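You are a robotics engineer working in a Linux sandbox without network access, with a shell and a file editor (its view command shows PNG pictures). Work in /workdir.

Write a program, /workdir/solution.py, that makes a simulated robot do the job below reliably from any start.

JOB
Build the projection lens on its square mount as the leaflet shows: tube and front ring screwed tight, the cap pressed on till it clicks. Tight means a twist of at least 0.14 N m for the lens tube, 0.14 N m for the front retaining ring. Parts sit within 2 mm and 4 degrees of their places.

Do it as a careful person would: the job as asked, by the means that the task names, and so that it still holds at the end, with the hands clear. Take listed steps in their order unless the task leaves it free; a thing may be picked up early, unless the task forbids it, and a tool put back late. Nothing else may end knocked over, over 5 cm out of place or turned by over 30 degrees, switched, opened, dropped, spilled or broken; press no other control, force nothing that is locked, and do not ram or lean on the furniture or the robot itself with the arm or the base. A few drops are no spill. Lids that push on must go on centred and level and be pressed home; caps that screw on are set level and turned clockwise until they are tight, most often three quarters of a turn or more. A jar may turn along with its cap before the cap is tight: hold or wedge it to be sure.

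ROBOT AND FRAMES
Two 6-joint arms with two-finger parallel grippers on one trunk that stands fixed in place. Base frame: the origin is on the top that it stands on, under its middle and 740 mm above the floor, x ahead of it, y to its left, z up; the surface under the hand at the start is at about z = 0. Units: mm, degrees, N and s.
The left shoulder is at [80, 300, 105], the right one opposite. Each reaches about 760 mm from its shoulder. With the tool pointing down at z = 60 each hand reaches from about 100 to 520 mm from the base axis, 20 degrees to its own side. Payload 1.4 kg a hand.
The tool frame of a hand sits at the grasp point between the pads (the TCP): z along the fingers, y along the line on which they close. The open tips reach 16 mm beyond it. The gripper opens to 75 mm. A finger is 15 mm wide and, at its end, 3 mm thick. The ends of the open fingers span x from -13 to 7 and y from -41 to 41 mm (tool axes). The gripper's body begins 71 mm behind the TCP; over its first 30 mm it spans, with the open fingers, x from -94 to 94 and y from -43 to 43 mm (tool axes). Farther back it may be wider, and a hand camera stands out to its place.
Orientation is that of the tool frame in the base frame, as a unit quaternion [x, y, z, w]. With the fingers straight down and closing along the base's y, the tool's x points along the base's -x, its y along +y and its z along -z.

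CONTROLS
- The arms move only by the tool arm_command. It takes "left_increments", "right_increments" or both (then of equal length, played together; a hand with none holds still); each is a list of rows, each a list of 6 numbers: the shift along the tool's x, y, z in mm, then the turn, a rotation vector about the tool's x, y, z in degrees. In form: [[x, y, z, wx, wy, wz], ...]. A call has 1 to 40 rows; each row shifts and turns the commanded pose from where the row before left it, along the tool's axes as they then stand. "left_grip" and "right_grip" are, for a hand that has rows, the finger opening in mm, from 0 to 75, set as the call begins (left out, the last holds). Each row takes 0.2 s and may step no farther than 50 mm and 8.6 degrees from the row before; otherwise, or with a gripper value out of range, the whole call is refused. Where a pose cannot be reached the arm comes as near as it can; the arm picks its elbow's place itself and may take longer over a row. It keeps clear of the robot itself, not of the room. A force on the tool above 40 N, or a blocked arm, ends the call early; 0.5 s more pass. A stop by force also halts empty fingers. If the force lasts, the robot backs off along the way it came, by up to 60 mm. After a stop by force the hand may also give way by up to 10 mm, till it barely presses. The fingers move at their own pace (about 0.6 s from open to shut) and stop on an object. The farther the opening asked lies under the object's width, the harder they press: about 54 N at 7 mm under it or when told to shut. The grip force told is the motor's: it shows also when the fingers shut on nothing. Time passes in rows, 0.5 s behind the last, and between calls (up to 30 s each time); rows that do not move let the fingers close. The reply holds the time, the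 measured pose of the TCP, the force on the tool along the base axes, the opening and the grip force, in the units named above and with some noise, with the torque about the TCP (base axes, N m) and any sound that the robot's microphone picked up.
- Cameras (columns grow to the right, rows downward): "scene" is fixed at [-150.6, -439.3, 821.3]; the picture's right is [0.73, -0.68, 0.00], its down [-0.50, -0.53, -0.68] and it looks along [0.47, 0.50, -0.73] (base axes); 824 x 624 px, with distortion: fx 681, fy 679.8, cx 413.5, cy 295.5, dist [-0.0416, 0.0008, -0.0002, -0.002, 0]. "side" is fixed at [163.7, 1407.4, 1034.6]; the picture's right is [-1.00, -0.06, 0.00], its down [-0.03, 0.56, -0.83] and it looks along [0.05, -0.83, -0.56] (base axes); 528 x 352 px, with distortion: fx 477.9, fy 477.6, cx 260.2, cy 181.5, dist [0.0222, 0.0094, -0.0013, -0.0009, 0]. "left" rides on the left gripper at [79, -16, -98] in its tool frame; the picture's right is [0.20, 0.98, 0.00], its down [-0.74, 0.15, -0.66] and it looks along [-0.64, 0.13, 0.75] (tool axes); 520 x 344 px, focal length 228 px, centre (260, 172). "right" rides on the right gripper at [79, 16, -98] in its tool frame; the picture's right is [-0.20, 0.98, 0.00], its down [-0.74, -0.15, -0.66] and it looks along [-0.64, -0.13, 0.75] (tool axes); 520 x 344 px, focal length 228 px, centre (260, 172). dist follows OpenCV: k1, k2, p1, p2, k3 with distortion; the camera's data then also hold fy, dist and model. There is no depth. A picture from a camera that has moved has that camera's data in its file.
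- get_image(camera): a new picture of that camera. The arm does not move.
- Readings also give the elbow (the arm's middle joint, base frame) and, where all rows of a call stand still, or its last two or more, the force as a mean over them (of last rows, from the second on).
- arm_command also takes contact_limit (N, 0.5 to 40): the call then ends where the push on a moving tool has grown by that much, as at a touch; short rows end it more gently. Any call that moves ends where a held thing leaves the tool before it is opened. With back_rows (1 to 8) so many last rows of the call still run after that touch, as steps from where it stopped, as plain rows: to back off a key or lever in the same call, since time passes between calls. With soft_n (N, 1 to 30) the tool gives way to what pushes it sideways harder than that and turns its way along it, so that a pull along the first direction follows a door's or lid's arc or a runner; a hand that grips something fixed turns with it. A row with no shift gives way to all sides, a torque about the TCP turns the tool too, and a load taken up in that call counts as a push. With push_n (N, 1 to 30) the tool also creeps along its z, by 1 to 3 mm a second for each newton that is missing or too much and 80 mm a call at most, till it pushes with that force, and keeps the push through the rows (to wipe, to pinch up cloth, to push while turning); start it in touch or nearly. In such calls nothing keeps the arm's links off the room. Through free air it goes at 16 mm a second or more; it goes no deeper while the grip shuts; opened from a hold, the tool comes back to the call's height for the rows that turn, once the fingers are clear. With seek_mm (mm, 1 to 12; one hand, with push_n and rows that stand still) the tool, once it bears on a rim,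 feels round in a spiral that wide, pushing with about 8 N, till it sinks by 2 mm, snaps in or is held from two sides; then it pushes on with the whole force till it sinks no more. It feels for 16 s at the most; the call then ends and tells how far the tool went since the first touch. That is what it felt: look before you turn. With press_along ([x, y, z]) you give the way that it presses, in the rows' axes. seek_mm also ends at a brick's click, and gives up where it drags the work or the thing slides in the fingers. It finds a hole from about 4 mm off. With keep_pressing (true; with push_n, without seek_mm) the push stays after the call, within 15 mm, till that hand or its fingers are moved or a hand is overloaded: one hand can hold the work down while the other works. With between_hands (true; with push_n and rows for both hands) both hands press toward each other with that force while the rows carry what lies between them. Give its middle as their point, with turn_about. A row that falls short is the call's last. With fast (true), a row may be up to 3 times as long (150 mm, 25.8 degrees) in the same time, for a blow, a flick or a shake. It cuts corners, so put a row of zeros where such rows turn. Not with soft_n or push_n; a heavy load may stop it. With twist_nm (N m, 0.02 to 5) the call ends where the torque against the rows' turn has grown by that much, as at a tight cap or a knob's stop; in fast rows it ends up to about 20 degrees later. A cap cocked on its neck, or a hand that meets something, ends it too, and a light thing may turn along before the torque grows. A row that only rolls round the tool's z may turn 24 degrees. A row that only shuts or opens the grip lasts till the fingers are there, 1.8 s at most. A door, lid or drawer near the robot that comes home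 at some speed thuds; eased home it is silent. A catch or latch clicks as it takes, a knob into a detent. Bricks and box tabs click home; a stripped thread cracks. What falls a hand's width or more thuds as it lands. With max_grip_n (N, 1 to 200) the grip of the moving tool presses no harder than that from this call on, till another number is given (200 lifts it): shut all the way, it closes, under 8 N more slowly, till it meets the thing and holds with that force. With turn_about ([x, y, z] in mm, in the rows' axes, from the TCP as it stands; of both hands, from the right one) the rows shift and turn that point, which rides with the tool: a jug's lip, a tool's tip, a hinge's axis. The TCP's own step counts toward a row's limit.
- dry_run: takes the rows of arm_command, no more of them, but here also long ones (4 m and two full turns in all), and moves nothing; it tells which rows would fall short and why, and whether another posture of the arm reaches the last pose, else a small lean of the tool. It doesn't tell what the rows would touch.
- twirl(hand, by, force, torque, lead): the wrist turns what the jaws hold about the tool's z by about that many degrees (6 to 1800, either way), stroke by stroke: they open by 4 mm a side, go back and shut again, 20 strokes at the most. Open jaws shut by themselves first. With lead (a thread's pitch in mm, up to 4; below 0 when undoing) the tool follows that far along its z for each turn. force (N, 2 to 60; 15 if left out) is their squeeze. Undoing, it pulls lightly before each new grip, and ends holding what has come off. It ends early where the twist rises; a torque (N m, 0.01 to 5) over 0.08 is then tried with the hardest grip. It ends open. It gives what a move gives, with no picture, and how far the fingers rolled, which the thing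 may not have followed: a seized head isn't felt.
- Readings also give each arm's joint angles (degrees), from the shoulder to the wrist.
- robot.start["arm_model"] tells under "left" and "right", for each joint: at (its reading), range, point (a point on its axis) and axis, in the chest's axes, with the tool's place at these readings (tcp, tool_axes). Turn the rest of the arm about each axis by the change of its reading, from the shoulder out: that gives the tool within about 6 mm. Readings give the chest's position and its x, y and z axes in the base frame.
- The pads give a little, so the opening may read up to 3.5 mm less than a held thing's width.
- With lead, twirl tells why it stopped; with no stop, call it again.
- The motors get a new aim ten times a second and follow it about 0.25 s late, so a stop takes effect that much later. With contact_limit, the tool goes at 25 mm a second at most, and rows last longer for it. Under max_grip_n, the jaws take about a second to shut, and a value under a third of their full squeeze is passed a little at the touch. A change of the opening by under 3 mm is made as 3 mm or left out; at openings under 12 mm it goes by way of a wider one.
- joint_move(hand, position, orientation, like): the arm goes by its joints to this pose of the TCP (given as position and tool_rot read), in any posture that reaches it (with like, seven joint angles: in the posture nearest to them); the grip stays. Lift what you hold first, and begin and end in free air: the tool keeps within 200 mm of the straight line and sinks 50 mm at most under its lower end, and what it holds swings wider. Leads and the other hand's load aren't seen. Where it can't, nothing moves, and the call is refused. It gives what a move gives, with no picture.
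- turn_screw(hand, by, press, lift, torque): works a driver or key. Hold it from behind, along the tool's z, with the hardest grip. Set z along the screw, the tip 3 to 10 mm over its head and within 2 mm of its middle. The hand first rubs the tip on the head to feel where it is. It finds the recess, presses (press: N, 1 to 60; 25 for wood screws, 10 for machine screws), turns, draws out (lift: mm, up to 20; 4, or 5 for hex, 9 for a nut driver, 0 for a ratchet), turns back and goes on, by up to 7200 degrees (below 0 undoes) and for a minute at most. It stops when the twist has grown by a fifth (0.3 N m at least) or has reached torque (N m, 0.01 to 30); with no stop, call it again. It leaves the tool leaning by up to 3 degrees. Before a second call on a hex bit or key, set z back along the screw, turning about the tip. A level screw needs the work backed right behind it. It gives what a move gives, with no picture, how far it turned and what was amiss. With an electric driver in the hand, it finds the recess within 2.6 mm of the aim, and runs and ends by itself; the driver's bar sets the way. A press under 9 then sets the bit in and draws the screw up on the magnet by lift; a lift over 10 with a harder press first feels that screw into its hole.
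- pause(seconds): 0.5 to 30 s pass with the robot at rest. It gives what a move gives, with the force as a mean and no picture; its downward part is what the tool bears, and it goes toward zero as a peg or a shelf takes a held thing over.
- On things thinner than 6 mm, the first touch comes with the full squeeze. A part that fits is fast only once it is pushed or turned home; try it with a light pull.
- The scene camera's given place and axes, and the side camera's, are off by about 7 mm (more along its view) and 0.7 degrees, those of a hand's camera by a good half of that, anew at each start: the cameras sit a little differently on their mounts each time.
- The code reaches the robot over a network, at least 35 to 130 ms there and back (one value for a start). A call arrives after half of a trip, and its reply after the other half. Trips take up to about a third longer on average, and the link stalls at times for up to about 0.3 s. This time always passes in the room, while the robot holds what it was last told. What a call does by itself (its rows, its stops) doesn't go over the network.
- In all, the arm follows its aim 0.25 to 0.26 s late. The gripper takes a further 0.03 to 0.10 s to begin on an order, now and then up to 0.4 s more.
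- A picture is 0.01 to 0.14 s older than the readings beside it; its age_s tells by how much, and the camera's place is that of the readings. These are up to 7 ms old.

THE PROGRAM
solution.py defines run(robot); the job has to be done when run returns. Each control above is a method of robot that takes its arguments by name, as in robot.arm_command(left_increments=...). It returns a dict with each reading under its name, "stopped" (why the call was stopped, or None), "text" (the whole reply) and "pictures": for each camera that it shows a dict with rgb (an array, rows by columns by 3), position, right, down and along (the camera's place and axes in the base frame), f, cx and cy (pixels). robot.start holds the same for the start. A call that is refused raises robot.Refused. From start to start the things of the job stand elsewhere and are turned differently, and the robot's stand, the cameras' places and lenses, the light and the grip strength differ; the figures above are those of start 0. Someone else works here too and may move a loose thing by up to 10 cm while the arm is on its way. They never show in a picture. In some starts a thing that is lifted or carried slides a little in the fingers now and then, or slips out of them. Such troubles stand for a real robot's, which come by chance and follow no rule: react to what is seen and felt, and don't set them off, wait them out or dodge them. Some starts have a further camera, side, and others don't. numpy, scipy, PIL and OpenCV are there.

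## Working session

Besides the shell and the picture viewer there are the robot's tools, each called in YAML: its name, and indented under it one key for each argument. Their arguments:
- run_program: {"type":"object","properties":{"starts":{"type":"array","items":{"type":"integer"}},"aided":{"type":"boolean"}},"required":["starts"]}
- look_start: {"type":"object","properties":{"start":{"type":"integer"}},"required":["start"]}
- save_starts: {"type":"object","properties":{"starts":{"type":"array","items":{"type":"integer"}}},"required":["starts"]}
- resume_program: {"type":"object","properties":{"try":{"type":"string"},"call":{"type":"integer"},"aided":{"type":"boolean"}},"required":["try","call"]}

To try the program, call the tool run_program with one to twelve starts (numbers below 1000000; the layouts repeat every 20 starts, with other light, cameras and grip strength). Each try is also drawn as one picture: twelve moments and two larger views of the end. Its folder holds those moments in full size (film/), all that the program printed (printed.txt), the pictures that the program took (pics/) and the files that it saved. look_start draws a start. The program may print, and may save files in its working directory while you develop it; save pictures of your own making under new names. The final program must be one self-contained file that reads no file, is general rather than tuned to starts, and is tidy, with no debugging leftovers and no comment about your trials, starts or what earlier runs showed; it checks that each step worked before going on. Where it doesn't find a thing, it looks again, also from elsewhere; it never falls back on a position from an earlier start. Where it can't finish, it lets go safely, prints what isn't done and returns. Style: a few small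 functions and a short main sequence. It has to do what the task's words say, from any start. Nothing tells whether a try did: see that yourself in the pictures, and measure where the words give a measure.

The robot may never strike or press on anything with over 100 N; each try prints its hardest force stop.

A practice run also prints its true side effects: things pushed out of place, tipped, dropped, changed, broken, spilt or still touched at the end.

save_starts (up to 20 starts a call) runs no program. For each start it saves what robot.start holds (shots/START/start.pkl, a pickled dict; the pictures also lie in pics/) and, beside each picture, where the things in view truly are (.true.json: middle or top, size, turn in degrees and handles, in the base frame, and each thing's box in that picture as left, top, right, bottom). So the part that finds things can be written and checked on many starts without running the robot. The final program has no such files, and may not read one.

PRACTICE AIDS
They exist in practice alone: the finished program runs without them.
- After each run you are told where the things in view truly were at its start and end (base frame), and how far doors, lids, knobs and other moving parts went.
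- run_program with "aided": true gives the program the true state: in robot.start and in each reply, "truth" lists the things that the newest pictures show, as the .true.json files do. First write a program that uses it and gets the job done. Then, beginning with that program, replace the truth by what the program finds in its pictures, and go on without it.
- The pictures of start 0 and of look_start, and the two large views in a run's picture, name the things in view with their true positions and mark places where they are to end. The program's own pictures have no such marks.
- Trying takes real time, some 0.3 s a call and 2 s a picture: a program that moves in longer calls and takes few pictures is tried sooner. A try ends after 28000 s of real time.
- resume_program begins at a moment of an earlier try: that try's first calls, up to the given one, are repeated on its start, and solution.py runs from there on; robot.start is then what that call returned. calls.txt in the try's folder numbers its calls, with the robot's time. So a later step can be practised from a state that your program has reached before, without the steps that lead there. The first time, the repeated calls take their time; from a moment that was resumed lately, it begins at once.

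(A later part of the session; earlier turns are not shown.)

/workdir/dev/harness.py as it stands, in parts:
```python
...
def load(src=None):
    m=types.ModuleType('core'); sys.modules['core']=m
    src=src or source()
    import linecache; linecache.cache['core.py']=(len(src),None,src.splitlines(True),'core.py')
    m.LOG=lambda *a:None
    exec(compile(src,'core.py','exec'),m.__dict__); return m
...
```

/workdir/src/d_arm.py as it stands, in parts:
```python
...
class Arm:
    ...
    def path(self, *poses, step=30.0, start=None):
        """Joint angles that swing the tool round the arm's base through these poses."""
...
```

```bash
cd /workdir; cat src/d_arm.py src/e_parts.py
```

```text
# ---------------------------------------------------------------- arms

class Arm:
    """One arm, moved and read in true poses.

    Its readings are off by a zero error in each joint, and its camera sits a little off its
    stated place. Both are learnt from pictures of the fixture and of the finger tips.
    """

    def __init__(self, robot, side):
        self.robot, self.side = robot, side
        model, chest = robot.start["arm_model"][side], np.array(robot.start["chest position"])
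        self.home = np.radians(model["at"])[JOINTS]
        self.limits = np.radians(model["range"])[JOINTS].T
        self.points = np.array(model["point"])[JOINTS] + chest
        self.spins = np.array(model["axis"])[JOINTS]
        self.spins /= norm(self.spins, axis=1, keepdims=True)
        self.tool = (np.array(model["tcp"]) + chest,
                     Rotation.from_matrix(np.array(model["tool_axes"]).T).as_matrix())
        self.base = flat(self.points[0])
        self.errors = np.zeros(12)  # joint zeros, camera turn, base shift
        self.doubt = np.diag(np.square([1.6 * DEG] * 6 + [0.25 * DEG] * 3 + [10, 10, 1.5]))
        self.take(robot.start)
        self.aim = self.joints.copy()
        self.stated_camera = compose(inverse(self.forward(self.joints)[:2]),
                                     camera_pose(robot.start["pictures"][side]))
        self.camera_shifts = []
        self.learn_camera(robot.start["pictures"][side])

    def forward(self, joints):
        """The tool's pose, and the point and axis of each joint."""
        pose, points, spins = (np.zeros(3), np.eye(3)), [], []
        for point, spin, angle in zip(self.points, self.spins, joints - self.home):
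            points.append(pose[0] + pose[1] @ point)
            spins.append(pose[1] @ spin)
            axes = turn(spin * angle)
            pose = compose(pose, (point - axes @ point, axes))
        return *compose(pose, self.tool), np.array(points), np.array(spins)

    def solve(self, pose, joints, rounds=30):
        """The joint angles for a pose, and how far they miss it."""
        for _ in range(rounds):
            place, axes, points, spins = self.forward(joints)
            miss = np.r_[pose[0] - place, 200 * turn_between(axes, pose[1])]
            if norm(miss) < 0.02:
                break
            slope = np.hstack([np.cross(spins, place - points), 200 * spins])
            step = np.linalg.solve(slope @ slope.T + 20 * np.eye(6), slope @ miss)
            joints = joints + step * min(1, 0.5 / np.abs(step).max())
        return joints, norm(miss)

    def joints_for(self, pose, near=None):
        """The readings at which the tool truly has this pose, or None if it can't get there."""
        if near is None:
            near = self.home.copy()
            swing = heading(pose[0] - self.base)
            near[0] = swing * self.spins[0, 2]
            near[5] = wrap(heading(Z * 0 + np.cross(pose[1][:, 1], Z)) - swing) * self.spins[5, 2]
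        joints, miss = self.solve((pose[0] - self.errors[9:], pose[1]), near + self.errors[:6])
        joints = joints - self.errors[:6]
        return joints if miss < 0.5 and self.room(joints) > 1.5 * DEG else None

    def room(self, joints):
        return min((joints - self.limits[0]).min(), (self.limits[1] - joints).min())

    def pose_at(self, joints):
        place, axes = self.forward(joints + self.errors[:6])[:2]
        return place + self.errors[9:], axes

    @property
    def pose(self):
        return self.pose_at(self.joints)

    @property
    def camera(self):
        """The camera's pose in the tool frame."""
        shift = np.median(self.camera_shifts, 0) if self.camera_shifts else 0
        axes = turn(self.errors[6:9])
        return FINGER_TIP * [1, 0, 1] + axes @ (self.stated_camera[0] + shift - FINGER_TIP * [1, 0, 1]), \
            axes @ self.stated_camera[1]

    def take(self, reply):
        read = (np.array(reply[self.side + "_position"]),
                Rotation.from_quat(reply[self.side + "_tool_rot"]).as_matrix())
        self.joints = self.solve(read, np.radians(reply[self.side + "_joint angles"])[JOINTS])[0]
        self.width = reply[self.side + "_width"]
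        self.reply = reply

    def rows(self, path):
        """The rows that lead the command through a list of joint angles."""
        poses = [self.forward(joints)[:2] for joints in [self.aim, *path]]
        steps = [compose(inverse(a), b) for a, b in zip(poses, poses[1:])]
        return [[*map(float, shift), *map(float, turn_between(np.eye(3), axes) / DEG)]
                for shift, axes in steps]

    def can_take(self, path):
        """Whether the robot's own body leaves room for these postures."""
        return "every row is in reach" in self.robot.dry_run(**{self.side + "_increments": self.rows(path)})["text"]

    def follow(self, path, grip=None, **options):
        """Plays a path; tells why it was stopped, if it was."""
        for first in range(0, len(path), 40):
            part = path[first:first + 40]
            options[self.side + "_increments"] = self.rows(part)
            if grip is not None:
                options[self.side + "_grip"] = float(grip)
            self.take(self.robot.arm_command(**options))
            self.aim = self.joints.copy() if self.reply["stopped"] else part[-1]
            if self.reply["stopped"]:
                return self.reply["stopped"]
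        return None

    def path(self, *poses, step=30.0, start=None):
        """Joint angles that swing the tool round the arm's base through these poses."""
        joints = self.aim if start is None else start
        path, last = [], self.pose_at(joints)
        for pose in poses:
            goal = self.joints_for(pose)
            if goal is None:
                raise Trouble("a pose is out of reach")
            ends = [flat(p[0] - self.base) for p in (last, pose)]
            span = np.abs(goal - joints)
            count = int(max(1.2 * norm(pose[0] - last[0]) / step, norm(span) / (6.5 * DEG))) + 1
            for share in np.arange(1, count + 1) / count:
                blend = joints + share * (goal - joints)
                swing = heading(ends[0]) + share * wrap(heading(ends[1]) - heading(ends[0]))
                reach = norm(ends[0]) + share * (norm(ends[1]) - norm(ends[0]))
                place = (self.base + turn(Z * swing) @ X * reach
                         + Z * (last[0][2] + share * (pose[0][2] - last[0][2])))
                exact = self.joints_for((place, self.pose_at(blend)[1]), blend)
                path.append(blend if exact is None else exact)
            joints, last = goal, pose
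        return path

    def go(self, *poses, step=30.0, **options):
        stopped = self.follow(self.path(*poses, step=step), **options)
        if stopped:
            raise Trouble(f"the {self.side} arm was stopped: {stopped}")

    def shake(self, joints, size=1.0):
        """A dying shake about these joint angles: it leaves no joint held off by friction."""
        return [joints + SHAKE * size * (-1) ** k * (1 - k / 20) for k in range(21)]

    def settle(self, pose, within=1.0, grip=None):
        """Brings the tool to rest at a pose in free air."""
        for _ in range(3):
            path = self.path(pose)
            if self.follow(path + self.shake(path[-1]), grip):
                raise Trouble(f"the {self.side} arm was stopped: {self.reply['stopped']}")
            self.aim = self.joints.copy()
            if norm((self.pose[0] - pose[0]) * [1, 1, 0.5]) < within:
                break

    def descend(self, pose, step=3.0, press=0.0, free=0.0):
        """Creeps straight down to a pose, steering back onto the line after each step.

        It steers only while it is more than free above the pose. With press, it leans on what
        it meets by aiming that much deeper, and eases off again. Tells how high it came to rest.
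        """
        depth, lead = self.pose[0][2] - pose[0][2], np.zeros(6)
        for _ in range(40):
            height = self.pose[0][2] - pose[0][2]
            if depth <= -(press or 8) or (not press and height < 0.5):
                break
            if height > free:
                lead += 0.6 * (self.joints_for(shifted(pose, height * Z), self.joints) - self.joints)
            depth -= step if press else min(max(step, height / 2), height)
            if self.follow([self.joints_for(shifted(pose, depth * Z), self.joints) + lead]):
                raise Trouble(f"the {self.side} arm was stopped: {self.reply['stopped']}")
            LOG('  desc', depth, self.pose[0] - pose[0], turn_between(pose[1], self.pose[1]) / DEG, np.array(self.reply[self.side + '_force']))
        height = self.pose[0][2] - pose[0][2]
        if press:
            self.go(self.pose)
        return height

    def grip(self, width, force=None):
        options = {} if force is None else {"max_grip_n": force}
        self.follow([self.aim], width, **options)

    def look(self):
        picture = self.robot.get_image(camera=self.side)["pictures"][self.side]
        if self.width > 45:
            self.learn_camera(picture)
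        return View(picture, compose(self.pose, self.camera))

    def learn_camera(self, picture):
        """Finds the camera's place on the hand from where it sees the two finger tips."""
        view = View(picture, self.stated_camera)
        tips = np.array([(FINGER_TIP + Y * self.width / 2) * [1, way, 1] for way in (1, -1)])
        seen = [finger_tip(view, pixel) for pixel in view.project(tips)]
        if seen[0] is None or seen[1] is None:
            return
        shift = np.zeros(3)
        for _ in range(4):
            pixels = view.project(tips - shift)
            slope = np.stack([(view.project(tips - shift - axis) - pixels).ravel() for axis in (X, Y, Z)], 1)
            miss = (seen - pixels).ravel()
            shift = shift + np.linalg.lstsq(slope, miss, rcond=None)[0]
        if norm(miss) < 1.0 and norm(shift) < 15:
            self.camera_shifts.append(shift)

    def learn_joints(self, fit, mount):
        """Corrects the arm's errors so that the fixture is seen where it stands."""
        place, axes, points, spins = self.forward(self.joints + self.errors[:6])
        points, spins = np.vstack([points, [place] * 3]) + self.errors[9:], np.vstack([spins, axes.T])
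        slope = np.hstack([np.vstack([np.cross(spins, fit.pose[0] - points).T, spins.T]), np.eye(6, 3)])
        miss = np.r_[mount[0] - fit.pose[0], turn_between(fit.pose[1], mount[1])]
        noise = (np.linalg.inv(fit.information + 1e-6 * np.eye(6))
                 + np.diag(np.square([1.0] * 3 + [0.2 * DEG] * 3)))
        gain = self.doubt @ slope.T @ np.linalg.inv(slope @ self.doubt @ slope.T + noise)
        self.errors = self.errors + gain @ miss
        self.doubt = self.doubt - gain @ slope @ self.doubt


# ---------------------------------------------------------------- parts

@dataclass(frozen=True)
class Look:
    shade: tuple  # weights of red, green and blue that set a part off from the table
    tint: tuple   # how much redder and bluer than the table it is


@dataclass(eq=False)
class Part:
    """A round part: its shape, its look, and how it is held and seated."""

    name: str
    walls: list   # radius, foot and top of each outer wall
    look: Look
    seat: float   # height of its foot in the finished lens
    hold: float   # height above its foot at which the fingers bite
    rim: float = 0.0  # on bare metal, which shows by its rim alone: the rim's inner radius

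    @property
    def shade(self):
        return np.float32(self.look.shade)

    @property
    def radius(self):
        return max(radius for radius, _, _ in self.walls)

    @property
    def height(self):
        return self.walls[-1][2]

    def middle(self, pose):
        return pose[0] + pose[1][:, 2] * self.height / 2

    def outline(self, eye):
        """Points, tangents and outward directions of its edges, as seen from a point."""
        if self.rim:
            edges = [arc(self.radius, self.height, 1), arc(self.rim, self.height, -1)]
            return [np.vstack(part) for part in zip(*edges)]
        edges = [edge for wall in self.walls for edge in wall_outline(wall, eye)]
        points, tangents, outward = [np.vstack(part) for part in zip(*edges)]
        sight = (points - eye) / norm(points - eye, axis=1, keepdims=True)
        probes = (points + 0.3 * outward)[:, None] + np.arange(-70, 70)[:, None] * sight[:, None]
        off_axis, level = norm(probes[..., :2], axis=-1), probes[..., 2]
        free = ~np.any([(off_axis < radius) & (level > foot) & (level < top)
                        for radius, foot, top in self.walls], (0, 2))
        return points[free], tangents[free], outward[free]

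    def lying(self, spot, yaw):
        """Its pose on its side, with its top toward yaw."""
        slope = (self.radius - self.walls[-1][0]) / (0.8 * self.height)
        axes = turn(Z * yaw) @ turn(Y * (np.pi / 2 + slope))
        return spot + Z * (self.radius - 0.3 * slope * self.height) - axes[:, 2] * self.height / 2, axes


class Fixture:
    """The pale plate that holds the mount."""

    shade = BRIGHT

    @staticmethod
    def outline(eye=None):
        along = np.linspace(-1, 1, 20)[:, None]
        sides = [(sign * out, side) for sign in (1, -1) for out, side in ((X, Y), (Y, X))]
        points = [out * (PLATE @ np.abs(out)) + along * side * (PLATE @ side - 9) + PLATE * Z
                  for out, side in sides]
        return (np.vstack(points), np.repeat([side for _, side in sides], len(along), 0),
                np.repeat([out for out, _ in sides], len(along), 0))


def arc(radius, level, way, count=48):
    angles = np.arange(count) * 2 * np.pi / count
    radial = np.stack([np.cos(angles), np.sin(angles), 0 * angles], 1)
    return radius * radial + level * Z, np.cross(Z, radial), way * radial


def wall_outline(wall, eye):
    """The pieces of a cylinder's silhouette."""
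    radius, foot, top = wall
    edges = []
    for level, way in ((foot, -1), (top, 1)):
        points, tangents, radial = arc(radius, level, 1)
        shown = (radial @ eye > radius) != (way * (eye[2] - level) > 0)
        edges.append((points[shown], tangents[shown], (radial + way * Z)[shown] / 2 ** 0.5))
    if norm(eye[:2]) > 1.2 * radius:
        levels = np.arange(foot + 2, top - 1, 3.0)[:, None]
        for way in (1, -1):
            radial = turn(Z * (heading(eye) + way * np.arccos(radius / norm(eye[:2])))) @ X + 0 * levels
            edges.append((radius * radial + levels * Z, Z + 0 * radial, radial))
    return edges


BLACK, METAL = Look((-0.4, -0.4, -0.4), (0, 0)), Look((0.33, 0.33, 0.33), (0, 0))
BLUE = Part("blue lens cell", [(16.85, 4, 15)], Look((-1, 0, 0.6), (-0.3, 0.45)), 19, 11.5)
SPACER = Part("spacer ring", [(16.85, 4, 16)], METAL, 30, 12.5, rim=13.5)
GOLD = Part("gold lens cell", [(16.85, 4, 17)], Look((0.6, 0, -1), (0.25, -0.6)), 42, 13.5)
STOP = Part("aperture stop", [(16.7, 4, 13)], BLACK, 55, 9.5)
RED = Part("red lens cell", [(16.85, 4, 14)], Look((0.6, -1, 0), (0.95, 0)), 64, 10.5)
TUBE = Part("lens tube", [(24.5, 0, 13.3), (21.1, 13.3, 63)], BLACK, 15.5, 28)
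GRIP = Part("ribbed grip ring", [(25.4, 0, 26)], Look((-1, 0.6, 0), (-0.35, -0.25)), 29, 20)
FRONT = Part("front retaining ring", [(23.9, 0, 20)], METAL, 72, 10, rim=21)
CAP = Part("orange dust cap", [(27, 0, 12)], Look((0.6, 0, -1), (0.45, -0.5)), 85, 8)
PARTS = [BLUE, SPACER, GOLD, STOP, RED, TUBE, GRIP, FRONT, CAP]
```

```bash
cd /workdir; cat src/f_find.py src/g_bench.py src/h_moves.py
```

```text
# ---------------------------------------------------------------- finding

def find_fixture(view, guess, slack):
    spread = [slack / 2] * 3 + [0.12 * slack * DEG] * 3
    return track(view, Fixture, slide(view, Fixture, [guess], slack), spread)


def search_fixture(view):
    """The fixture's pose, if it shows whole anywhere in a picture."""
    points, _, outward = Fixture.outline()
    spots = [(score, (spot, axes)) for axes in map(turn, np.arange(-90, 90, 10)[:, None] * DEG * Z)
             for score, spot in likely_spots(view, (points - 2 * outward) @ axes.T,
                                             (points + 3 * outward) @ axes.T, BRIGHT, 1)]
    for _, pose in sorted(spots, key=lambda pair: -pair[0])[:4]:
        fit = track(view, Fixture, pose, [15] * 3 + [4 * DEG] * 3)
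        if fit.match > 0.9:
            return flat(fit.pose[0]), turn(Z * heading(fit.pose[1][:, 0]))
    return None


def has_colour(view, part, pose):
    """Whether the picture has the part's colour just inside its outline."""
    points, _, outward = (edge[:48] if part.rim else edge for edge in edges_at(view, part, pose))
    inner, outer = (np.median(view.read(view.project(points + way * outward)[None])[0], 0)
                    for way in (-1.7, 6))
    ratio = np.log((inner.clip(0) + 10) / (outer.clip(0) + 10))
    tint, wanted = ratio[[0, 2]] - ratio[1], np.array(part.look.tint)
    if wanted.any():
        return norm(tint) > 0.2 and abs(wrap(heading(tint) - heading(wanted))) < 36 * DEG
    return norm(tint) < 0.12 and (ratio.mean() > 0 if part.rim else ratio.mean() < -0.55)


def find_part(view, part, poses, slack):
    """The part's fit near one of these poses, or None if it isn't there."""
    pose = slide(view, part, poses, slack)
    if not has_colour(view, part, pose):
        return None
    fit = track(view, part, pose, [6, 6, 3, 0.005, 0.005, 0.2], (4, 3, 2, 1.5))
    return fit if fit.match > 0.55 and has_colour(view, part, fit.pose) else None


def search_part(view, part):
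    """Every fit of a part, standing or lying, anywhere in a picture."""
    radius = part.walls[-1][0]
    inner, outer = (arc(radius + way, part.height, 1)[0] for way in (-1.5, 3))
    if part.rim:
        outer = np.vstack([outer, arc(part.rim - 2.5, part.height, 1)[0]])
    fits = [find_part(view, part, [(spot, np.eye(3))], 7.5)
            for _, spot in likely_spots(view, inner, outer, part.shade, 4)]
    if part is TUBE:
        inner, outer = (arc(size, radius, 1)[0] for size in (0.8 * radius, np.hypot(radius, part.height / 2) + 4))
        fits += [find_part(view, part, [part.lying(spot, yaw) for yaw in np.arange(0, 360, 20) * DEG], 10.5)
                 for _, spot in likely_spots(view, inner, outer, part.shade, 3)]
    return [fit for fit in fits if fit]


# ---------------------------------------------------------------- the bench

class Bench:
    """What is known of the table: the fixture, the lens built so far and the loose parts."""

    def __init__(self, robot):
        self.robot = robot
        self.arms = [Arm(robot, side) for side in ("left", "right")]
        self.mount = None
        self.places = {}
        self.built = []
        self.top = np.array([0, 0, 23.0])  # the middle of the lens's top, in the fixture's frame

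    def obstacles(self, but):
        """Upright blocks with round corners: x, y, half length, half width, radius, top."""
        x, y = self.mount[0][:2]
        blocks = [[0, 0, 0, 0, 60, 120], [x, y, *PLATE[:2], 0, PLATE[2]], [x, y, 34, 34, 0, 14],
                  [x, y, 0, 0, 26, self.top[2]]]
        for part, (place, axes) in self.places.items():
            for level in (0.2, 0.8) if part is not but else ():
                middle = place + axes[:, 2] * level * part.height
                top = part.height if lean(axes) < 0.5 else 2 * part.radius
                blocks.append([*middle[:2], 0, 0, part.radius, top])
        return np.array(blocks)

    def gaps(self, points, but=None):
        """How far each point is from the nearest thing on the table."""
        blocks = self.obstacles(but)
        across = norm(np.maximum(np.abs(points[:, None, :2] - blocks[:, :2]) - blocks[:, 2:4], 0), axis=2)
        return np.hypot(np.maximum(across - blocks[:, 4], 0),
                        np.maximum(points[:, None, 2] - blocks[:, 5], 0)).min(1)

    def clearance(self, arm, pose, width, but):
        """How far the hand keeps from everything but the part it is after."""
        half = HAND[:, :3] + width * HAND[:, 4:] * Y
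        points = pose[0] + np.vstack([half, half * [1, -1, 1]]) @ pose[1].T
        radii = np.tile(HAND[:, 3], 2)
        above = np.where(radii > 12, points[:, 2], np.inf)
        return (np.minimum(self.gaps(points, but), above) - radii).min()


# ---------------------------------------------------------------- handling

def raised(arm, pose, level):
    """The pose at another height, tipped outward as little as the wrist needs."""
    outward = flat(pose[0] - arm.base) / norm(flat(pose[0] - arm.base))
    for tip in np.arange(0, 60, 3) * DEG:
        tipped = flat(pose[0]) + level * Z, turn(np.cross(outward, Z) * tip) @ pose[1]
        if arm.joints_for(tipped) is not None:
            return tipped
    raise Trouble("a place is out of reach")


def travel(arm, goal, level=135, **options):
    """Up, across and down to a pose."""
    here = arm.pose_at(arm.aim)
    arm.go(raised(arm, here, max(level, here[0][2])), raised(arm, goal, max(level, goal[0][2])), goal, **options)


def grasp_at(point, axes):
    return point - axes @ BITE, axes


def choose_grasp(bench, arm, part, candidates):
    """Of pairs (cost, pose), the cheapest that the arm reaches with the hand well clear."""
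    width = opening(part)
    ranked = [(cost - min(clear, 14), pose) for cost, pose in candidates
              if (clear := bench.clearance(arm, pose, width, part)) > 1]
    for cost, pose in sorted(ranked, key=lambda pair: pair[0]):
        ends = [arm.joints_for(shifted(pose, up * Z)) for up in (35, -5)]
        if ends[0] is not None and ends[1] is not None and arm.can_take(ends):
            return pose
    return None


def opening(part):
    return min(2 * part.radius + 22, 75)


def grasps_from_above(arm, point, pitches=(0,)):
    swing = heading(point - arm.base)
    return [(abs(roll) / 20 + abs(pitch) / 3, grasp_at(point, pointing_down(swing + roll * DEG, pitch * DEG)))
            for roll in range(-105, 106, 15) for pitch in pitches]


def pick(bench, arm, part):
    point = bench.places[part][0] + part.hold * Z
    grasp = choose_grasp(bench, arm, part, grasps_from_above(arm, point))
    travel(arm, shifted(grasp, 32 * Z), grip=opening(part))
    arm.settle(shifted(grasp, 32 * Z), 3)
    fit = part.track(arm.look(), bench.places[part], [6, 6, 3, 0.005, 0.005, 0.001], reaches=(12, 8, 6, 4, 3, 2, 1.5))
    LOG('pick', part.name, fit.match, fit.pose[0] - bench.places[part][0])
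    grasp = grasp_at(fit.pose[0] + part.hold * Z, grasp[1])
    arm.settle(shifted(grasp, (part.height - part.hold + 14) * Z), 2)
    arm.descend(grasp, step=5)
    arm.grip(0, 20)
    held = compose(inverse(arm.pose), fit.pose)
    arm.go(shifted(grasp, 32 * Z))
    return in_hand(arm, part, (held[0] * [1, 0, 1], held[1]), arm.look())


def in_hand(arm, part, held, view):
    view = view.moved(arm.camera)
    fit = part.track(view, held, [3, 0.4, 1.5, 0.005, 0.03, 0.001])
    LOG('  held', arm.width, fit.match, held[0], fit.pose[0], turn_between(held[1], fit.pose[1]) / DEG)
    return fit.pose


def holding(held, foot, yaw):
    """The tool's pose that stands the held part upright on a point."""
    axis = held[1][:, 2]
    axes = pointing_down(yaw, np.arctan2(axis[0], -axis[2]))
    return foot - axes @ held[0], axes


def seat(bench, arm, part, held, roll=0):
    yaw = heading(bench.mount[0] - arm.base) + roll
    over = bench.top[2] + 10 - part.seat
    goal = holding(held, bench.mount[0] + part.seat * Z, yaw)
    travel(arm, shifted(goal, (over + 8) * Z))
    arm.settle(shifted(goal, (over + 8) * Z), 3)
    fit = find_plate(arm.look(), bench.mount, 8)
    arm.learn_joints(fit, bench.mount)
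    arm.settle(shifted(goal, over * Z), 1.5)
    view = arm.look()
    fit = find_plate(view, bench.mount, 4)
    held = in_hand(arm, part, held, view)
    LOG('  plate', fit.match, fit.pose[0] - bench.mount[0], turn_between(bench.mount[1], fit.pose[1]) / DEG)
    LOG('  seen', compose(inverse(fit.pose), compose(arm.pose, held))[0], 'TRUE', TRUE(part))
    goal = holding(held, fit.pose[0] + fit.pose[1] @ (flat(bench.top) + part.seat * Z), yaw)
    height = arm.descend(goal, press=7, free=4.5)
    arm.look()
    LOG('  height', height, TRUE(part))
    arm.grip(2 * part.radius + 14)
    arm.go(shifted(goal, (part.height - part.hold + 25) * Z), grip=75, step=10)
    view = arm.look()
    fit = find_plate(view, bench.mount, 4)
    top = part.track(view, (fit.pose[0] + fit.pose[1] @ (flat(bench.top) + part.seat * Z), fit.pose[1]), [3, 3, 3, .01, .01, .001])
    foot = compose(inverse(fit.pose), top.pose)[0]
    LOG('  after', fit.match, top.match, foot, TRUE(part))
    bench.top = np.array([0, 0, max(bench.top[2], part.seat + part.height)])
    bench.places.pop(part)
```

```bash
cd /workdir; cat dev/harness.py dev/offl.py dev/mont.py; cat solution.py; cat /tmp/a.py; ls runs | tail -30
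```

```text
"""dev only: loads src/*.py as one module, records calls, pictures and truth"""
import glob,pickle,types,sys,time,traceback,numpy as np
np.set_printoptions(suppress=True,linewidth=170,precision=2)
def source(): return ''.join(open(f).read() for f in sorted(glob.glob('/workdir/src/*.py')))
def load(src=None):
    m=types.ModuleType('core'); sys.modules['core']=m
    src=src or source()
    import linecache; linecache.cache['core.py']=(len(src),None,src.splitlines(True),'core.py')
    m.LOG=lambda *a:None
    exec(compile(src,'core.py','exec'),m.__dict__); return m
class Rec:
    def __init__(s,robot):
        s.robot=robot;s.start=robot.start;s.Refused=robot.Refused;s.n=0;s.npic=0;s.t=0
        s.truth={t['name']:t for t in robot.start.get('truth',[])}
        s.f=open('log.txt','w',buffering=1); s.data=[]
    def log(s,*a): print(f'[{s.n} p{s.npic} {s.t:.0f}s]',*[np.round(x,2) if isinstance(x,(np.ndarray,float)) else x for x in a],file=s.f)
    def __getattr__(s,k):
        fn=getattr(s.robot,k)
        def call(**a):
            r=fn(**a); s.n+=1; s.t=r.get('t',s.t)
            if k=='get_image': s.npic+=1; s.lastpic=r['pictures'][a['camera']]
            for t in r.get('truth',[]): s.truth[t['name']]=t
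            if r.get('stopped') and k!='dry_run': s.log('STOPPED',r['stopped'])
            extra=[l for l in r['text'].split('\n') if not l.startswith(('t:','left_','right_','chest','left joints','right joints','taken'))]
            if extra and k not in('dry_run','get_image'): s.log('TEXT',extra)
            return r
        return call
    def save(s): pickle.dump(dict(data=s.data,start=s.start),open('data.pkl','wb'))
def resumed(C,robot,start):
    """a Bench for a resumed try"""
    rb=Rec(robot); now=robot.start; rb.start=pickle.load(open(f'/workdir/shots/{start}/start.pkl','rb'))
    B=C.Bench(rb)
    for A in B.arms: A.take(now); A.aim=A.joints.copy()
    return rb,B
import sys; sys.path.insert(0,'/workdir/dev')
from harness import *
from mont import mont
C=load(); globals().update({k:v for k,v in C.__dict__.items() if k[0]!='_'})
def dataset(path):
    P=pickle.load(open(path,'rb'))
    class R: start=P['start']
    B=Bench(R); T={}
    for d in P['data']: T.update(d['truth'])
    for d in P['data']:
        if d['tag']!='scene':
            d['arm']=A=B.arms[d['side']=='right']; A.camera_shifts=d['shifts']
    return B,P['data'],T
def view_of(d):
    if d['tag']=='scene': return View(d['pic'])
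    A=d['arm']; return View(d['pic'],compose(A.pose_at(d['joints']),A.camera))
def calibrated(path):
    B,D,T=dataset(path); B.mount=m=(flat(np.array(T['square lens mount']['centre'])),np.eye(3))
    for A in B.arms:
        k=0
        for d in sorted([d for d in D if d.get('arm') is A],key=lambda d:d['tag']):
            A.joints=d['joints']; f=find_fixture(view_of(d),m,36 if k==0 else 10)
            if f.match>(.6 if d['tag']=='cal' else .85): A.learn_joints(f,m); k+=1
    return B,D,T
def crop(pic,v,shape,pose,half=50,k=3,gamma=1,more=()):
    im=pic['rgb']; c=v.project(pose[0]+pose[1][:,2]*getattr(shape,'height',0)/2).astype(int)
    im=np.pad(im,((600,600),(600,600),(0,0)))[c[1]+600-half:c[1]+600+half,c[0]+600-half:c[0]+600+half]
    im=cv2.resize((255*(im/255.)**gamma).astype(np.uint8),None,fx=k,fy=k,interpolation=cv2.INTER_CUBIC)
    for (sh,po),col in zip([(shape,pose),*more],[(0,255,0),(255,0,255),(0,255,255)]):
        for u in v.project(edges_at(v,sh,po)[0]): cv2.circle(im,tuple(np.rint((u-c+half+.5)*k-.5).astype(int).tolist()),0 if k<3 else 1,col,-1)
    return im
import numpy as np, cv2
def mont(ims,cols,path,scale=1,labels=None):
    ims=[cv2.resize(i,None,fx=scale,fy=scale,interpolation=cv2.INTER_CUBIC if scale>1 else cv2.INTER_AREA) if scale!=1 else i.copy() for i in ims]
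    h=max(i.shape[0] for i in ims);w=max(i.shape[1] for i in ims)
    rows=(len(ims)+cols-1)//cols
    W=np.zeros((rows*h,cols*w,3),np.uint8)
    for k,i in enumerate(ims):
        i=np.ascontiguousarray(i)
        if labels: cv2.putText(i,str(labels[k]),(3,14),0,0.5,(255,255,0),1)
        W[k//cols*h:k//cols*h+i.shape[0],k%cols*w:k%cols*w+i.shape[1]]=i
    cv2.imwrite(path,W[...,::-1])
import sys; sys.path.insert(0,'/workdir/dev')
from harness import *
C=load(); globals().update({k:v for k,v in C.__dict__.items() if k[0]!='_'})
def run(robot):
    rb=Rec(robot); T=rb.truth
    B=Bench(rb)
    def park(A): A.go((A.base+turn(Z*np.sign(A.base[1])*.5)@X*230+Z*150,pointing_down(np.sign(A.base[1])*.5)))
    for A in B.arms: park(A)
    def snap(A,tag):
        v=A.look(); rb.data.append(dict(tag=tag,pic=rb.lastpic,joints=A.joints,shifts=list(A.camera_shifts),truth=dict(rb.truth),side=A.side,width=A.width)); return v
    try:
      rb.get_image(camera='scene'); rb.data.append(dict(tag='scene',pic=rb.lastpic,truth=dict(rb.truth)))
      for A in B.arms:
        sg=-np.sign(A.base[1])
        for sw in range(-55,66,20):
            A.go(raised(A,(A.base+turn(Z*sg*sw*DEG)@X*270,pointing_down(sg*(sw+80)*DEG)),165)); A.follow([A.aim]); snap(A,'fan')
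        mount=(flat(np.array(T['square lens mount']['centre'])),np.eye(3))
        d=mount[0]-A.base; az=heading(d); r=min(norm(d)+10,400)
        for k,(dy,z) in enumerate(((0,110),(40,90),(-40,90))):
            if norm(d)>450: dy/=2
            A.go(raised(A,(A.base+d/norm(d)*r,pointing_down(az+dy*DEG)),z)); A.follow([A.aim]); snap(A,'cal')
        A.go(raised(A,(A.base+d/norm(d)*250,pointing_down(az)),150)); park(A)
    except Exception: rb.log(traceback.format_exc())
    rb.save()
import sys; sys.path.insert(0,'/workdir/dev')
from offl import *
ims=[];lab=[]
for p in sorted(glob.glob('runs/022*/data.pkl')):
    if p[14:16] in('23','24'): continue
    B,D,T=calibrated(p); t0=time.time(); res={P:[] for P in PARTS}
    for i,d in enumerate(D):
        if d['tag']=='cal': continue
        v=view_of(d)
        for P in PARTS:
            t=T[P.name]; c=flat(np.array(t['centre']))
            for f in search_part(v,P):
                mid=P.middle(f.pose)
                if norm(flat(mid)-B.mount[0])<45: continue
                true=norm(flat(mid)-c)<25 and (t['tilt']>45)==(lean(f.pose[1])>.5) and (t['tilt']<45 or abs(wrap(heading(f.pose[1][:,2])-t['yaw']*DEG))<.3)
                if true:
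                    if d['tag']!='scene': res[P].append(f.match)
                else: ims.append(crop(d['pic'],v,P,f.pose,40,2)); lab.append(f'{p[14:16]} {P.name[:4]} {f.match:.2f}')
    print(p[14:16],' '.join(f'{P.name[:3]} {len(m)}/{max(m,default=0):.2f}' for P,m in res.items()),round(time.time()-t0,1))
if ims: mont(ims,10,'/tmp/m.png',1,lab)
print(len(ims))
006_start1
007_start1
008_start0
009_start0
010_start1
010_start11
010_start18
011_start19
012_start19
013_start19
014_start19
015_start19
016_start19
017_start19
018_start19
019_start19
020_start19
021_start19
022_start22
022_start23
022_start24
022_start25
022_start26
022_start27
022_start29
022_start32
022_start33
022_start36
022_start37
022_start39
```

View /workdir/start0/pics/000_scene.png

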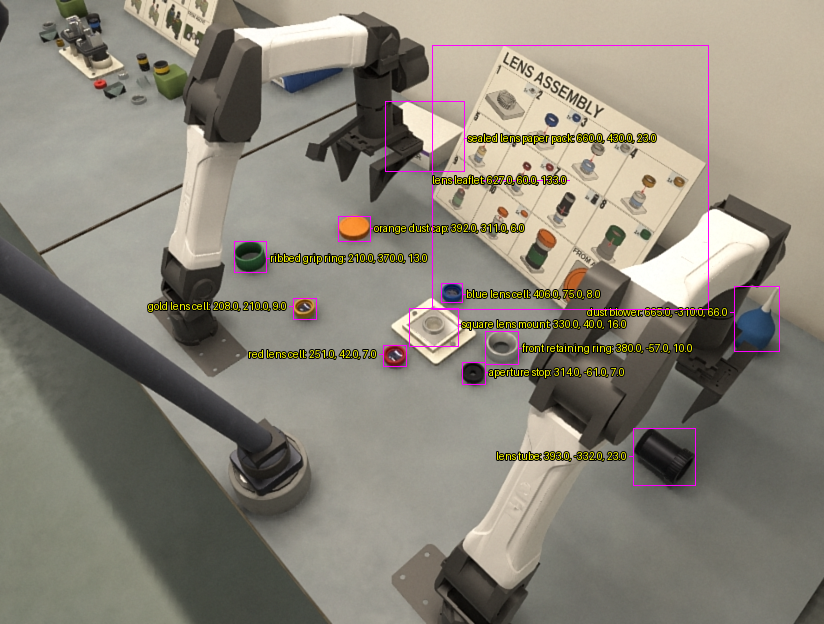

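```bash
cd /workdir; cat > /tmp/lay.py <<'E'
import sys; sys.path.insert(0,'/workdir/dev')
import json,glob,numpy as np
for s in range(20):
    T={}
    for f in glob.glob(f'/workdir/shots/{s}/pics/*.true.json'):
        d=json.load(open(f))
        d=d if isinstance(d,list) else d.get('things',d)
        for t in d: T[t['name']]=t
    print(s,' '.join(f"{n.split()[0][:3]}({t['centre'][0]:.0f},{t['centre'][1]:.0f}{','+str(round(t['yaw'])) if t.get('tilt',0)>45 else ''})" for n,t in sorted(T.items())))
E
python3 /tmp/lay.py; ls shots/0 shots/0/pics; python3 -c "
import json;print(json.load(open('/workdir/shots/0/pics/000_scene.true.json')))" | cut -c1-1500
```

```text
0 ape(314,-61) blu(406,75) dus(665,-310) fro(380,-57) gol(208,210) len(627,60) len(393,-332,89) ora(392,311) red(251,42) rib(210,370) sea(660,430) spa(382,-163) squ(330,40)
1 ape(360,-36) blu(230,81) dus(665,-310) fro(251,-101) gol(167,-119) len(610,59) len(238,-203,-105) ora(293,165) red(201,-10) rib(393,352) sea(660,430) spa(414,-169) squ(330,40)
2 ape(173,-90) blu(102,-111) dus(565,-510) fro(173,-345) gol(198,216) len(496,-87) len(221,-494,138) ora(297,23) red(302,-76) rew(560,620) rib(162,120) sea(560,230) spa(220,-258) squ(230,-160)
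3 ape(290,-310) blu(166,-73) dus(615,-510) fro(143,-340) gol(398,-67) len(572,-190) len(314,-520,91) ora(328,-42) red(401,214) rew(610,620) rib(261,65) sea(610,230) spa(322,-402) squ(280,-160)
4 ape(380,-191) blu(327,154) fro(180,-426) gol(222,-341) len(561,-288) len(380,-543,-93) ora(220,-40) red(122,-114) rew(610,570) rib(369,67) sea(610,180) spa(399,-302) squ(280,-210)
5 ape(197,-152) blu(366,69) dus(665,-460) fro(255,-337) gol(403,-185) len(603,-51) len(461,-450,-9) ora(434,12) red(267,182) rib(418,197) sea(660,280) spa(272,-229) squ(330,-110)
6 ape(413,-112) blu(269,24) dus(665,-510) fro(442,-241) gol(256,-44) len(624,-113) len(316,-459,-95) ora(465,2) red(334,-57) rew(660,620) rib(438,127) sea(660,230) spa(446,-382) squ(330,-160)
7 ape(202,-382) blu(288,-26) dus(665,-460) fro(431,-232) gol(308,-202) len(610,-86) len(466,-436,-129) ora(408,-28) red(289,214) rib(414,131) sea(660,280) spa(418,-307) squ(330,-110)
8 ape(209,10) blu(266,-51) dus(665,-310) fro(306,-138) gol(149,10) len(623,48) len(221,-169,149) ora(279,192) red(451,-122) rib(378,354) sea(660,430) spa(394,-34) squ(330,40)
9 ape(456,-31) blu(255,182) dus(665,-310) fro(253,-65) gol(365,-41) len(615,-25) len(352,-251,47) ora(447,216) red(184,135) rib(368,380) sea(660,430) spa(392,-170) squ(330,40)
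10 ape(401,103) blu(273,131) dus(665,-310) fro(230,-89) gol(460,313) len(604,80) len(371,-305,77) ora(385,238) red(255,61) rib(247,343) sea(660,430) spa(306,-184) squ(330,40)
11 ape(411,112) blu(251,78) dus(665,-310) fro(239,-160) gol(332,299) len(626,69) len(348,-260) ora(352,219) red(234,-78) rib(403,360) sea(660,430) spa(348,-69) squ(330,40)
12 ape(447,120) blu(237,160) dus(665,-210) fro(265,-42) gol(162,-23) len(608,121) len(444,-159) ora(374,234) red(383,19) rib(382,375) sea(660,530) spa(347,-118) squ(330,140)
13 ape(398,7) blu(362,-130) dus(665,-410) fro(272,-221) gol(529,236) len(621,-89) len(265,-332,-51) ora(277,29) red(196,189) rib(430,213) sea(660,330) spa(407,-196) squ(330,-60)
14 ape(160,96) blu(293,391) dus(665,-310) fro(324,-134) gol(346,135) len(604,57) len(364,-346,74) ora(406,241) red(451,76) rib(218,280) sea(660,430) spa(438,-88) squ(330,40)
15 ape(396,-29) blu(260,103) dus(665,-310) fro(194,-79) gol(395,-89) len(618,6) len(415,-279,-162) ora(343,198) red(152,98) rib(268,287) sea(660,430) spa(398,-182) squ(330,40)
16 ape(332,-453) blu(124,-99) fro(164,-218) gol(224,345) len(525,-148) len(254,-338,82) ora(348,6) red(225,127) rib(182,213) sea(560,330) spa(272,-165) squ(230,-60)
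17 ape(375,-389) blu(246,170) dus(665,-410) fro(306,-136) gol(315,38) len(611,-47) len(236,-268) ora(416,70) red(159,-25) rib(379,308) sea(660,330) spa(421,-179) squ(330,-60)
18 ape(294,-218) blu(162,196) dus(615,-360) fro(212,-99) gol(250,66) len(561,-11) len(320,-301,-106) ora(257,217) red(345,1) rib(352,368) sea(610,380) spa(321,-101) squ(280,-10)
19 ape(366,-131) blu(145,-182) dus(615,-510) fro(183,-243) gol(92,60) len(573,-158) len(293,-460) ora(394,-43) red(338,-284) rew(610,620) rib(233,95) sea(610,230) spa(265,-262) squ(280,-160)
shots/0:
pics
start.pkl

shots/0/pics:
000_left.json
000_left.png
000_left.true.json
000_right.json
000_right.png
000_right.true.json
000_scene.json
000_scene.png
000_scene.true.json
000_side.json
000_side.png
000_side.true.json
{'time_s': 0.0, 'things': [{'name': 'blue lens cell', 'centre': [406.0, 75.0, 8.0], 'size': [34.0, 34.0, 15.0], 'yaw': -148.0, 'tilt': 0, 'foot_top_z': [0.0, 15.0], 'box': [441, 283, 462, 302]}, {'name': 'spacer ring', 'centre': [382.0, -163.0, 8.0], 'size': [34.0, 34.0, 16.0], 'yaw': -123.0, 'tilt': 0, 'foot_top_z': [0.0, 16.0]}, {'name': 'gold lens cell', 'centre': [208.0, 210.0, 9.0], 'size': [34.0, 34.0, 17.0], 'yaw': -142.0, 'tilt': 0, 'foot_top_z': [0.0, 17.0], 'box': [293, 298, 316, 319]}, {'name': 'aperture stop', 'centre': [314.0, -61.0, 7.0], 'size': [34.0, 34.0, 13.0], 'yaw': 142.0, 'tilt': 0, 'foot_top_z': [0.0, 13.0], 'box': [462, 362, 485, 384]}, {'name': 'red lens cell', 'centre': [251.0, 42.0, 7.0], 'size': [34.0, 34.0, 14.0], 'yaw': -166.0, 'tilt': 0, 'foot_top_z': [0.0, 14.0], 'box': [383, 345, 406, 366]}, {'name': 'ribbed grip ring', 'centre': [210.0, 370.0, 13.0], 'size': [51.0, 51.0, 26.0], 'yaw': 163.0, 'tilt': 0, 'foot_top_z': [0.0, 26.0], 'box': [234, 241, 266, 272]}, {'name': 'lens tube',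 'centre': [393.0, -332.0, 23.0], 'size': [49.0, 49.0, 63.0], 'yaw': 89.0, 'tilt': 94, 'foot_top_z': [-4.0, 50.0], 'box': [633, 428, 695, 485]}, {'name': 'front retaining ring', 'centre': [380.0, -57.0, 10.0], 'size': [49.0, 49.0, 20.0], 'yaw': -85.0, 'tilt': 0, 'foot_top_z': [0.0, 20.0], 'box': [485, 331, 518, 364]}, {'name': 'orange dust cap', 'centre': [392.0, 311.0, 6.0], 'size': [55.0, 55.0, 12.0], 'yaw': 161.0, 'tilt': 0, 'foot_top_z': [0.0, 12.0], 'box': [338, 
```

```bash
cd /workdir; df -h . | tail -1; du -sh runs; ls runs/021_start19 runs/022_start22; for r in 014 015 016 017 018 019 020 021; do echo == $r; ls runs/${r}_start19 | tr '\n' ' '; done; ls /tmp/*.py
```

```text
/dev/vda        252G  2.4G   79G   3% /
884M	runs
runs/021_start19:
calls.txt
data.pkl
film
film.png
log.txt
pics
printed.txt
solution.py

runs/022_start22:
calls.txt
data.pkl
film
film.png
log.txt
pics
printed.txt
solution.py
== 014
calls.txt data.pkl film film.png log.txt pics printed.txt solution.py == 015
calls.txt data.pkl film film.png log.txt pics printed.txt solution.py == 016
calls.txt data.pkl film film.png log.txt pics printed.txt solution.py == 017
calls.txt data.pkl film film.png log.txt pics printed.txt solution.py == 018
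calls.txt data.pkl film film.png log.txt pics printed.txt solution.py == 019
calls.txt data.pkl film film.png log.txt pics printed.txt solution.py == 020
calls.txt data.pkl film film.png log.txt pics printed.txt solution.py == 021
calls.txt data.pkl film film.png log.txt pics printed.txt solution.py /tmp/a.py
/tmp/b.py
/tmp/lay.py
```

```bash
cd /workdir; tail -n 70 runs/021_start19/log.txt | cut -c1-200; python3 - <<'E'
import pickle
s=pickle.load(open('/workdir/shots/0/start.pkl','rb'))
print(s['arm_model']['left']); print(s['text'])
E
```

```text
[3 p2 955s] 0.73 [-4.3  -0.62 -2.43]
[5 p3 960s] 0.74 [-0.74 -0.45  0.41]
[7 p4 966s] 0.68 [ 0.44 -0.56  0.1 ]
[9 p5 973s] 0.74 [-0.42  0.97 -0.13]
[13 p6 981s] 0 [0.08 0.48 2.61] [ 0.28 -0.22  0.27] [1.5 1.  2.4] (array([ 0.,  0., 86.]), 0, 43.0) []
[15 p7 982s] 4 [0.08 0.48 2.31] [ 0.28 -0.22  0.27] [3.2 2.  6.2] (array([ 0.,  0., 86.]), 0, 43.0) []
[17 p8 983s] 8 [ 0.1  -0.03  2.17] [ 0.69 -0.81  0.15] [3.5 2.7 8.2] (array([ 0.,  0., 86.]), 0, 43.0) []
[19 p9 984s] 12 [-0.11  0.59  1.88] [ 0.73 -0.92  0.26] [ 3.8  2.3 12. ] (array([ 0.,  0., 86.]), 0, 43.0) []
[21 p10 985s] 16 [-0.09  0.18  1.61] [ 1.04 -1.19  0.11] [ 3.8  2.  14.7] (array([ 0.,  0., 86.]), 0, 43.0) []
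[23 p11 986s] 20 [-0.28 -0.33  1.46] [ 1.31 -1.71  0.14] [ 2.9  1.6 16.1] (array([ 0.,  0., 86.]), 1, 43.0) []
[24 p11 987s] TEXT ['heard: snap']
[25 p12 987s] 24 [ 0.23 -0.11  0.48] [ 1.38 -1.93  0.14] [ 3.2  1.6 18.2] (array([ 0.,  0., 85.]), 0, 43.0) []
[27 p13 988s] 28 [ 0.14 -0.2   0.32] [ 1.47 -2.26  0.13] [ 2.9  2.1 20.7] (array([ 0.,  0., 85.]), 0, 43.0) []
[29 p14 988s] 32 [ 0.04 -0.1   0.24] [ 1.65 -2.44  0.13] [ 1.6  1.6 21.8] (array([ 0.,  0., 85.]), 0, 43.0) []
[31 p15 989s] 36 [-1.04 -0.3  -0.86] [ 1.65 -2.44  0.24] [ 3.4  1.8 25.7] (array([ 0.,  0., 85.]), 0, 43.0) []
[33 p16 990s] 40 [-1.43 -0.71 -1.24] [ 1.82 -2.63  0.24] [ 2.2  0.7 27.3] (array([ 0.,  0., 85.]), 0, 43.0) []
[35 p17 991s] 44 [-1.71 -0.7  -3.02] [ 1.89 -2.85  0.23] [ 1.3 -0.3 27.4] (array([ 0.,  0., 85.]), 0, 43.0) []
[37 p18 992s] 48 [-2.3  -0.59 -3.82] [ 1.89 -2.85  0.23] [ 2.1 -0.2 31.1] (array([ 0.,  0., 85.]), 0, 43.0) []
[39 p19 993s] 52 [-2.19 -0.79 -4.01] [ 2.06 -3.04  0.23] [ 1.6  0.1 32.8] (array([ 0.,  0., 85.]), 0, 43.0) []
[41 p20 994s] 56 [-2.09 -0.79 -4.19] [ 2.09 -3.15  0.23] [ 1.5  0.6 36.8] (array([ 0.,  0., 85.]), 0, 43.0) []
[42 p20 995s] STOPPED stopped in row 1 (right hand): the force on the tool passed its limit at 40 N (the readings are from after the stop); the commanded pose is now the measured one
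[42 p20 995s] TEXT ['stops so far: 1, the hardest at 40 N', 'stopped in row 1 (right hand): the force on the tool passed its limit at 40 N (the readings are from after the stop); the commanded pose is
[43 p21 995s] 60 [-4.61 -3.2   1.5 ] [ 2.17 -3.01  0.12] [1.4 0.6 4.7] (array([ 0.,  0., 85.]), 0, 43.0) []
[44 p21 996s] TEXT ['stops so far: 1, the hardest at 40 N']
[45 p22 996s] (array([ 0.,  0., 85.]), 0, 43.0)
{'at': [0.55, 25.26, 0.0, 76.33, 79.49, 89.51, 0.67], 'range': [[-148.0, 173.0], [-88.0, 118.0], [0.0, 0.0], [2.0, 175.0], [-88.0, 88.0], [2.0, 178.0], [-118.0, 118.0]], 'point': [[60.0, 300.0, -40.9], [80.0, 299.8, 0.0], [80.0, 299.8, 0.0], [192.7, 298.7, 238.8], [444.7, 296.2, 248.3], [482.8, 295.9, 173.6], [442.6, 296.0, 139.1]], 'axis': [[0.0, 0.0, -1.0], [0.0097, 1.0, 0.0], [0.0, 0.0, 0.0], [0.0097, 1.0, 0.0], [0.0097, 1.0, 0.0], [0.9998, -0.0097, -0.0189], [0.019, 0.0084, 0.9998]], 'slides': [False, False, False, False, False, False, False], 'tcp': [396.2, 294.8, 8.9], 'tool_axes': [[-0.9998, -0.0021, 0.019], [-0.0022, 1.0, -0.0083], [-0.019, -0.0084, -0.9998]]}
t: 0.0
left_position: [396.3, 294.6, 113.9]
left_tool_rot: [-0.001, 1.0, -0.004, -0.01]
left_force: [0.5, 1.3, 0.1]
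left_torque: [-0.01, 0.01, -0.01]
left_width: 75.1
left_grasp_force: 0.0
left_joint angles: [0.6, 25.3, 0.0, 76.3, 79.5, 89.5, 0.7]
left_elbow: [192.8, 298.9, 344.1]
right_position: [395.2, -295.9, 121.2]
right_tool_rot: [0.003, 1.0, 0.003, -0.019]
right_force: [1.1, 0.3, 0.7]
right_torque: [-0.02, 0.02, -0.03]
right_width: 75.1
right_grasp_force: 0.1
right_joint angles: [0.4, 26.3, 0.0, 73.4, 82.5, 89.7, 0.7]
right_elbow: [197.1, -299.0, 341.8]
chest position: [-0.0, 0.1, 105.1]
chest axes: [[1.0, 0.0, 0.0], [0.0, 1.0, 0.0], [0.0, 0.0, 1.0]]
```

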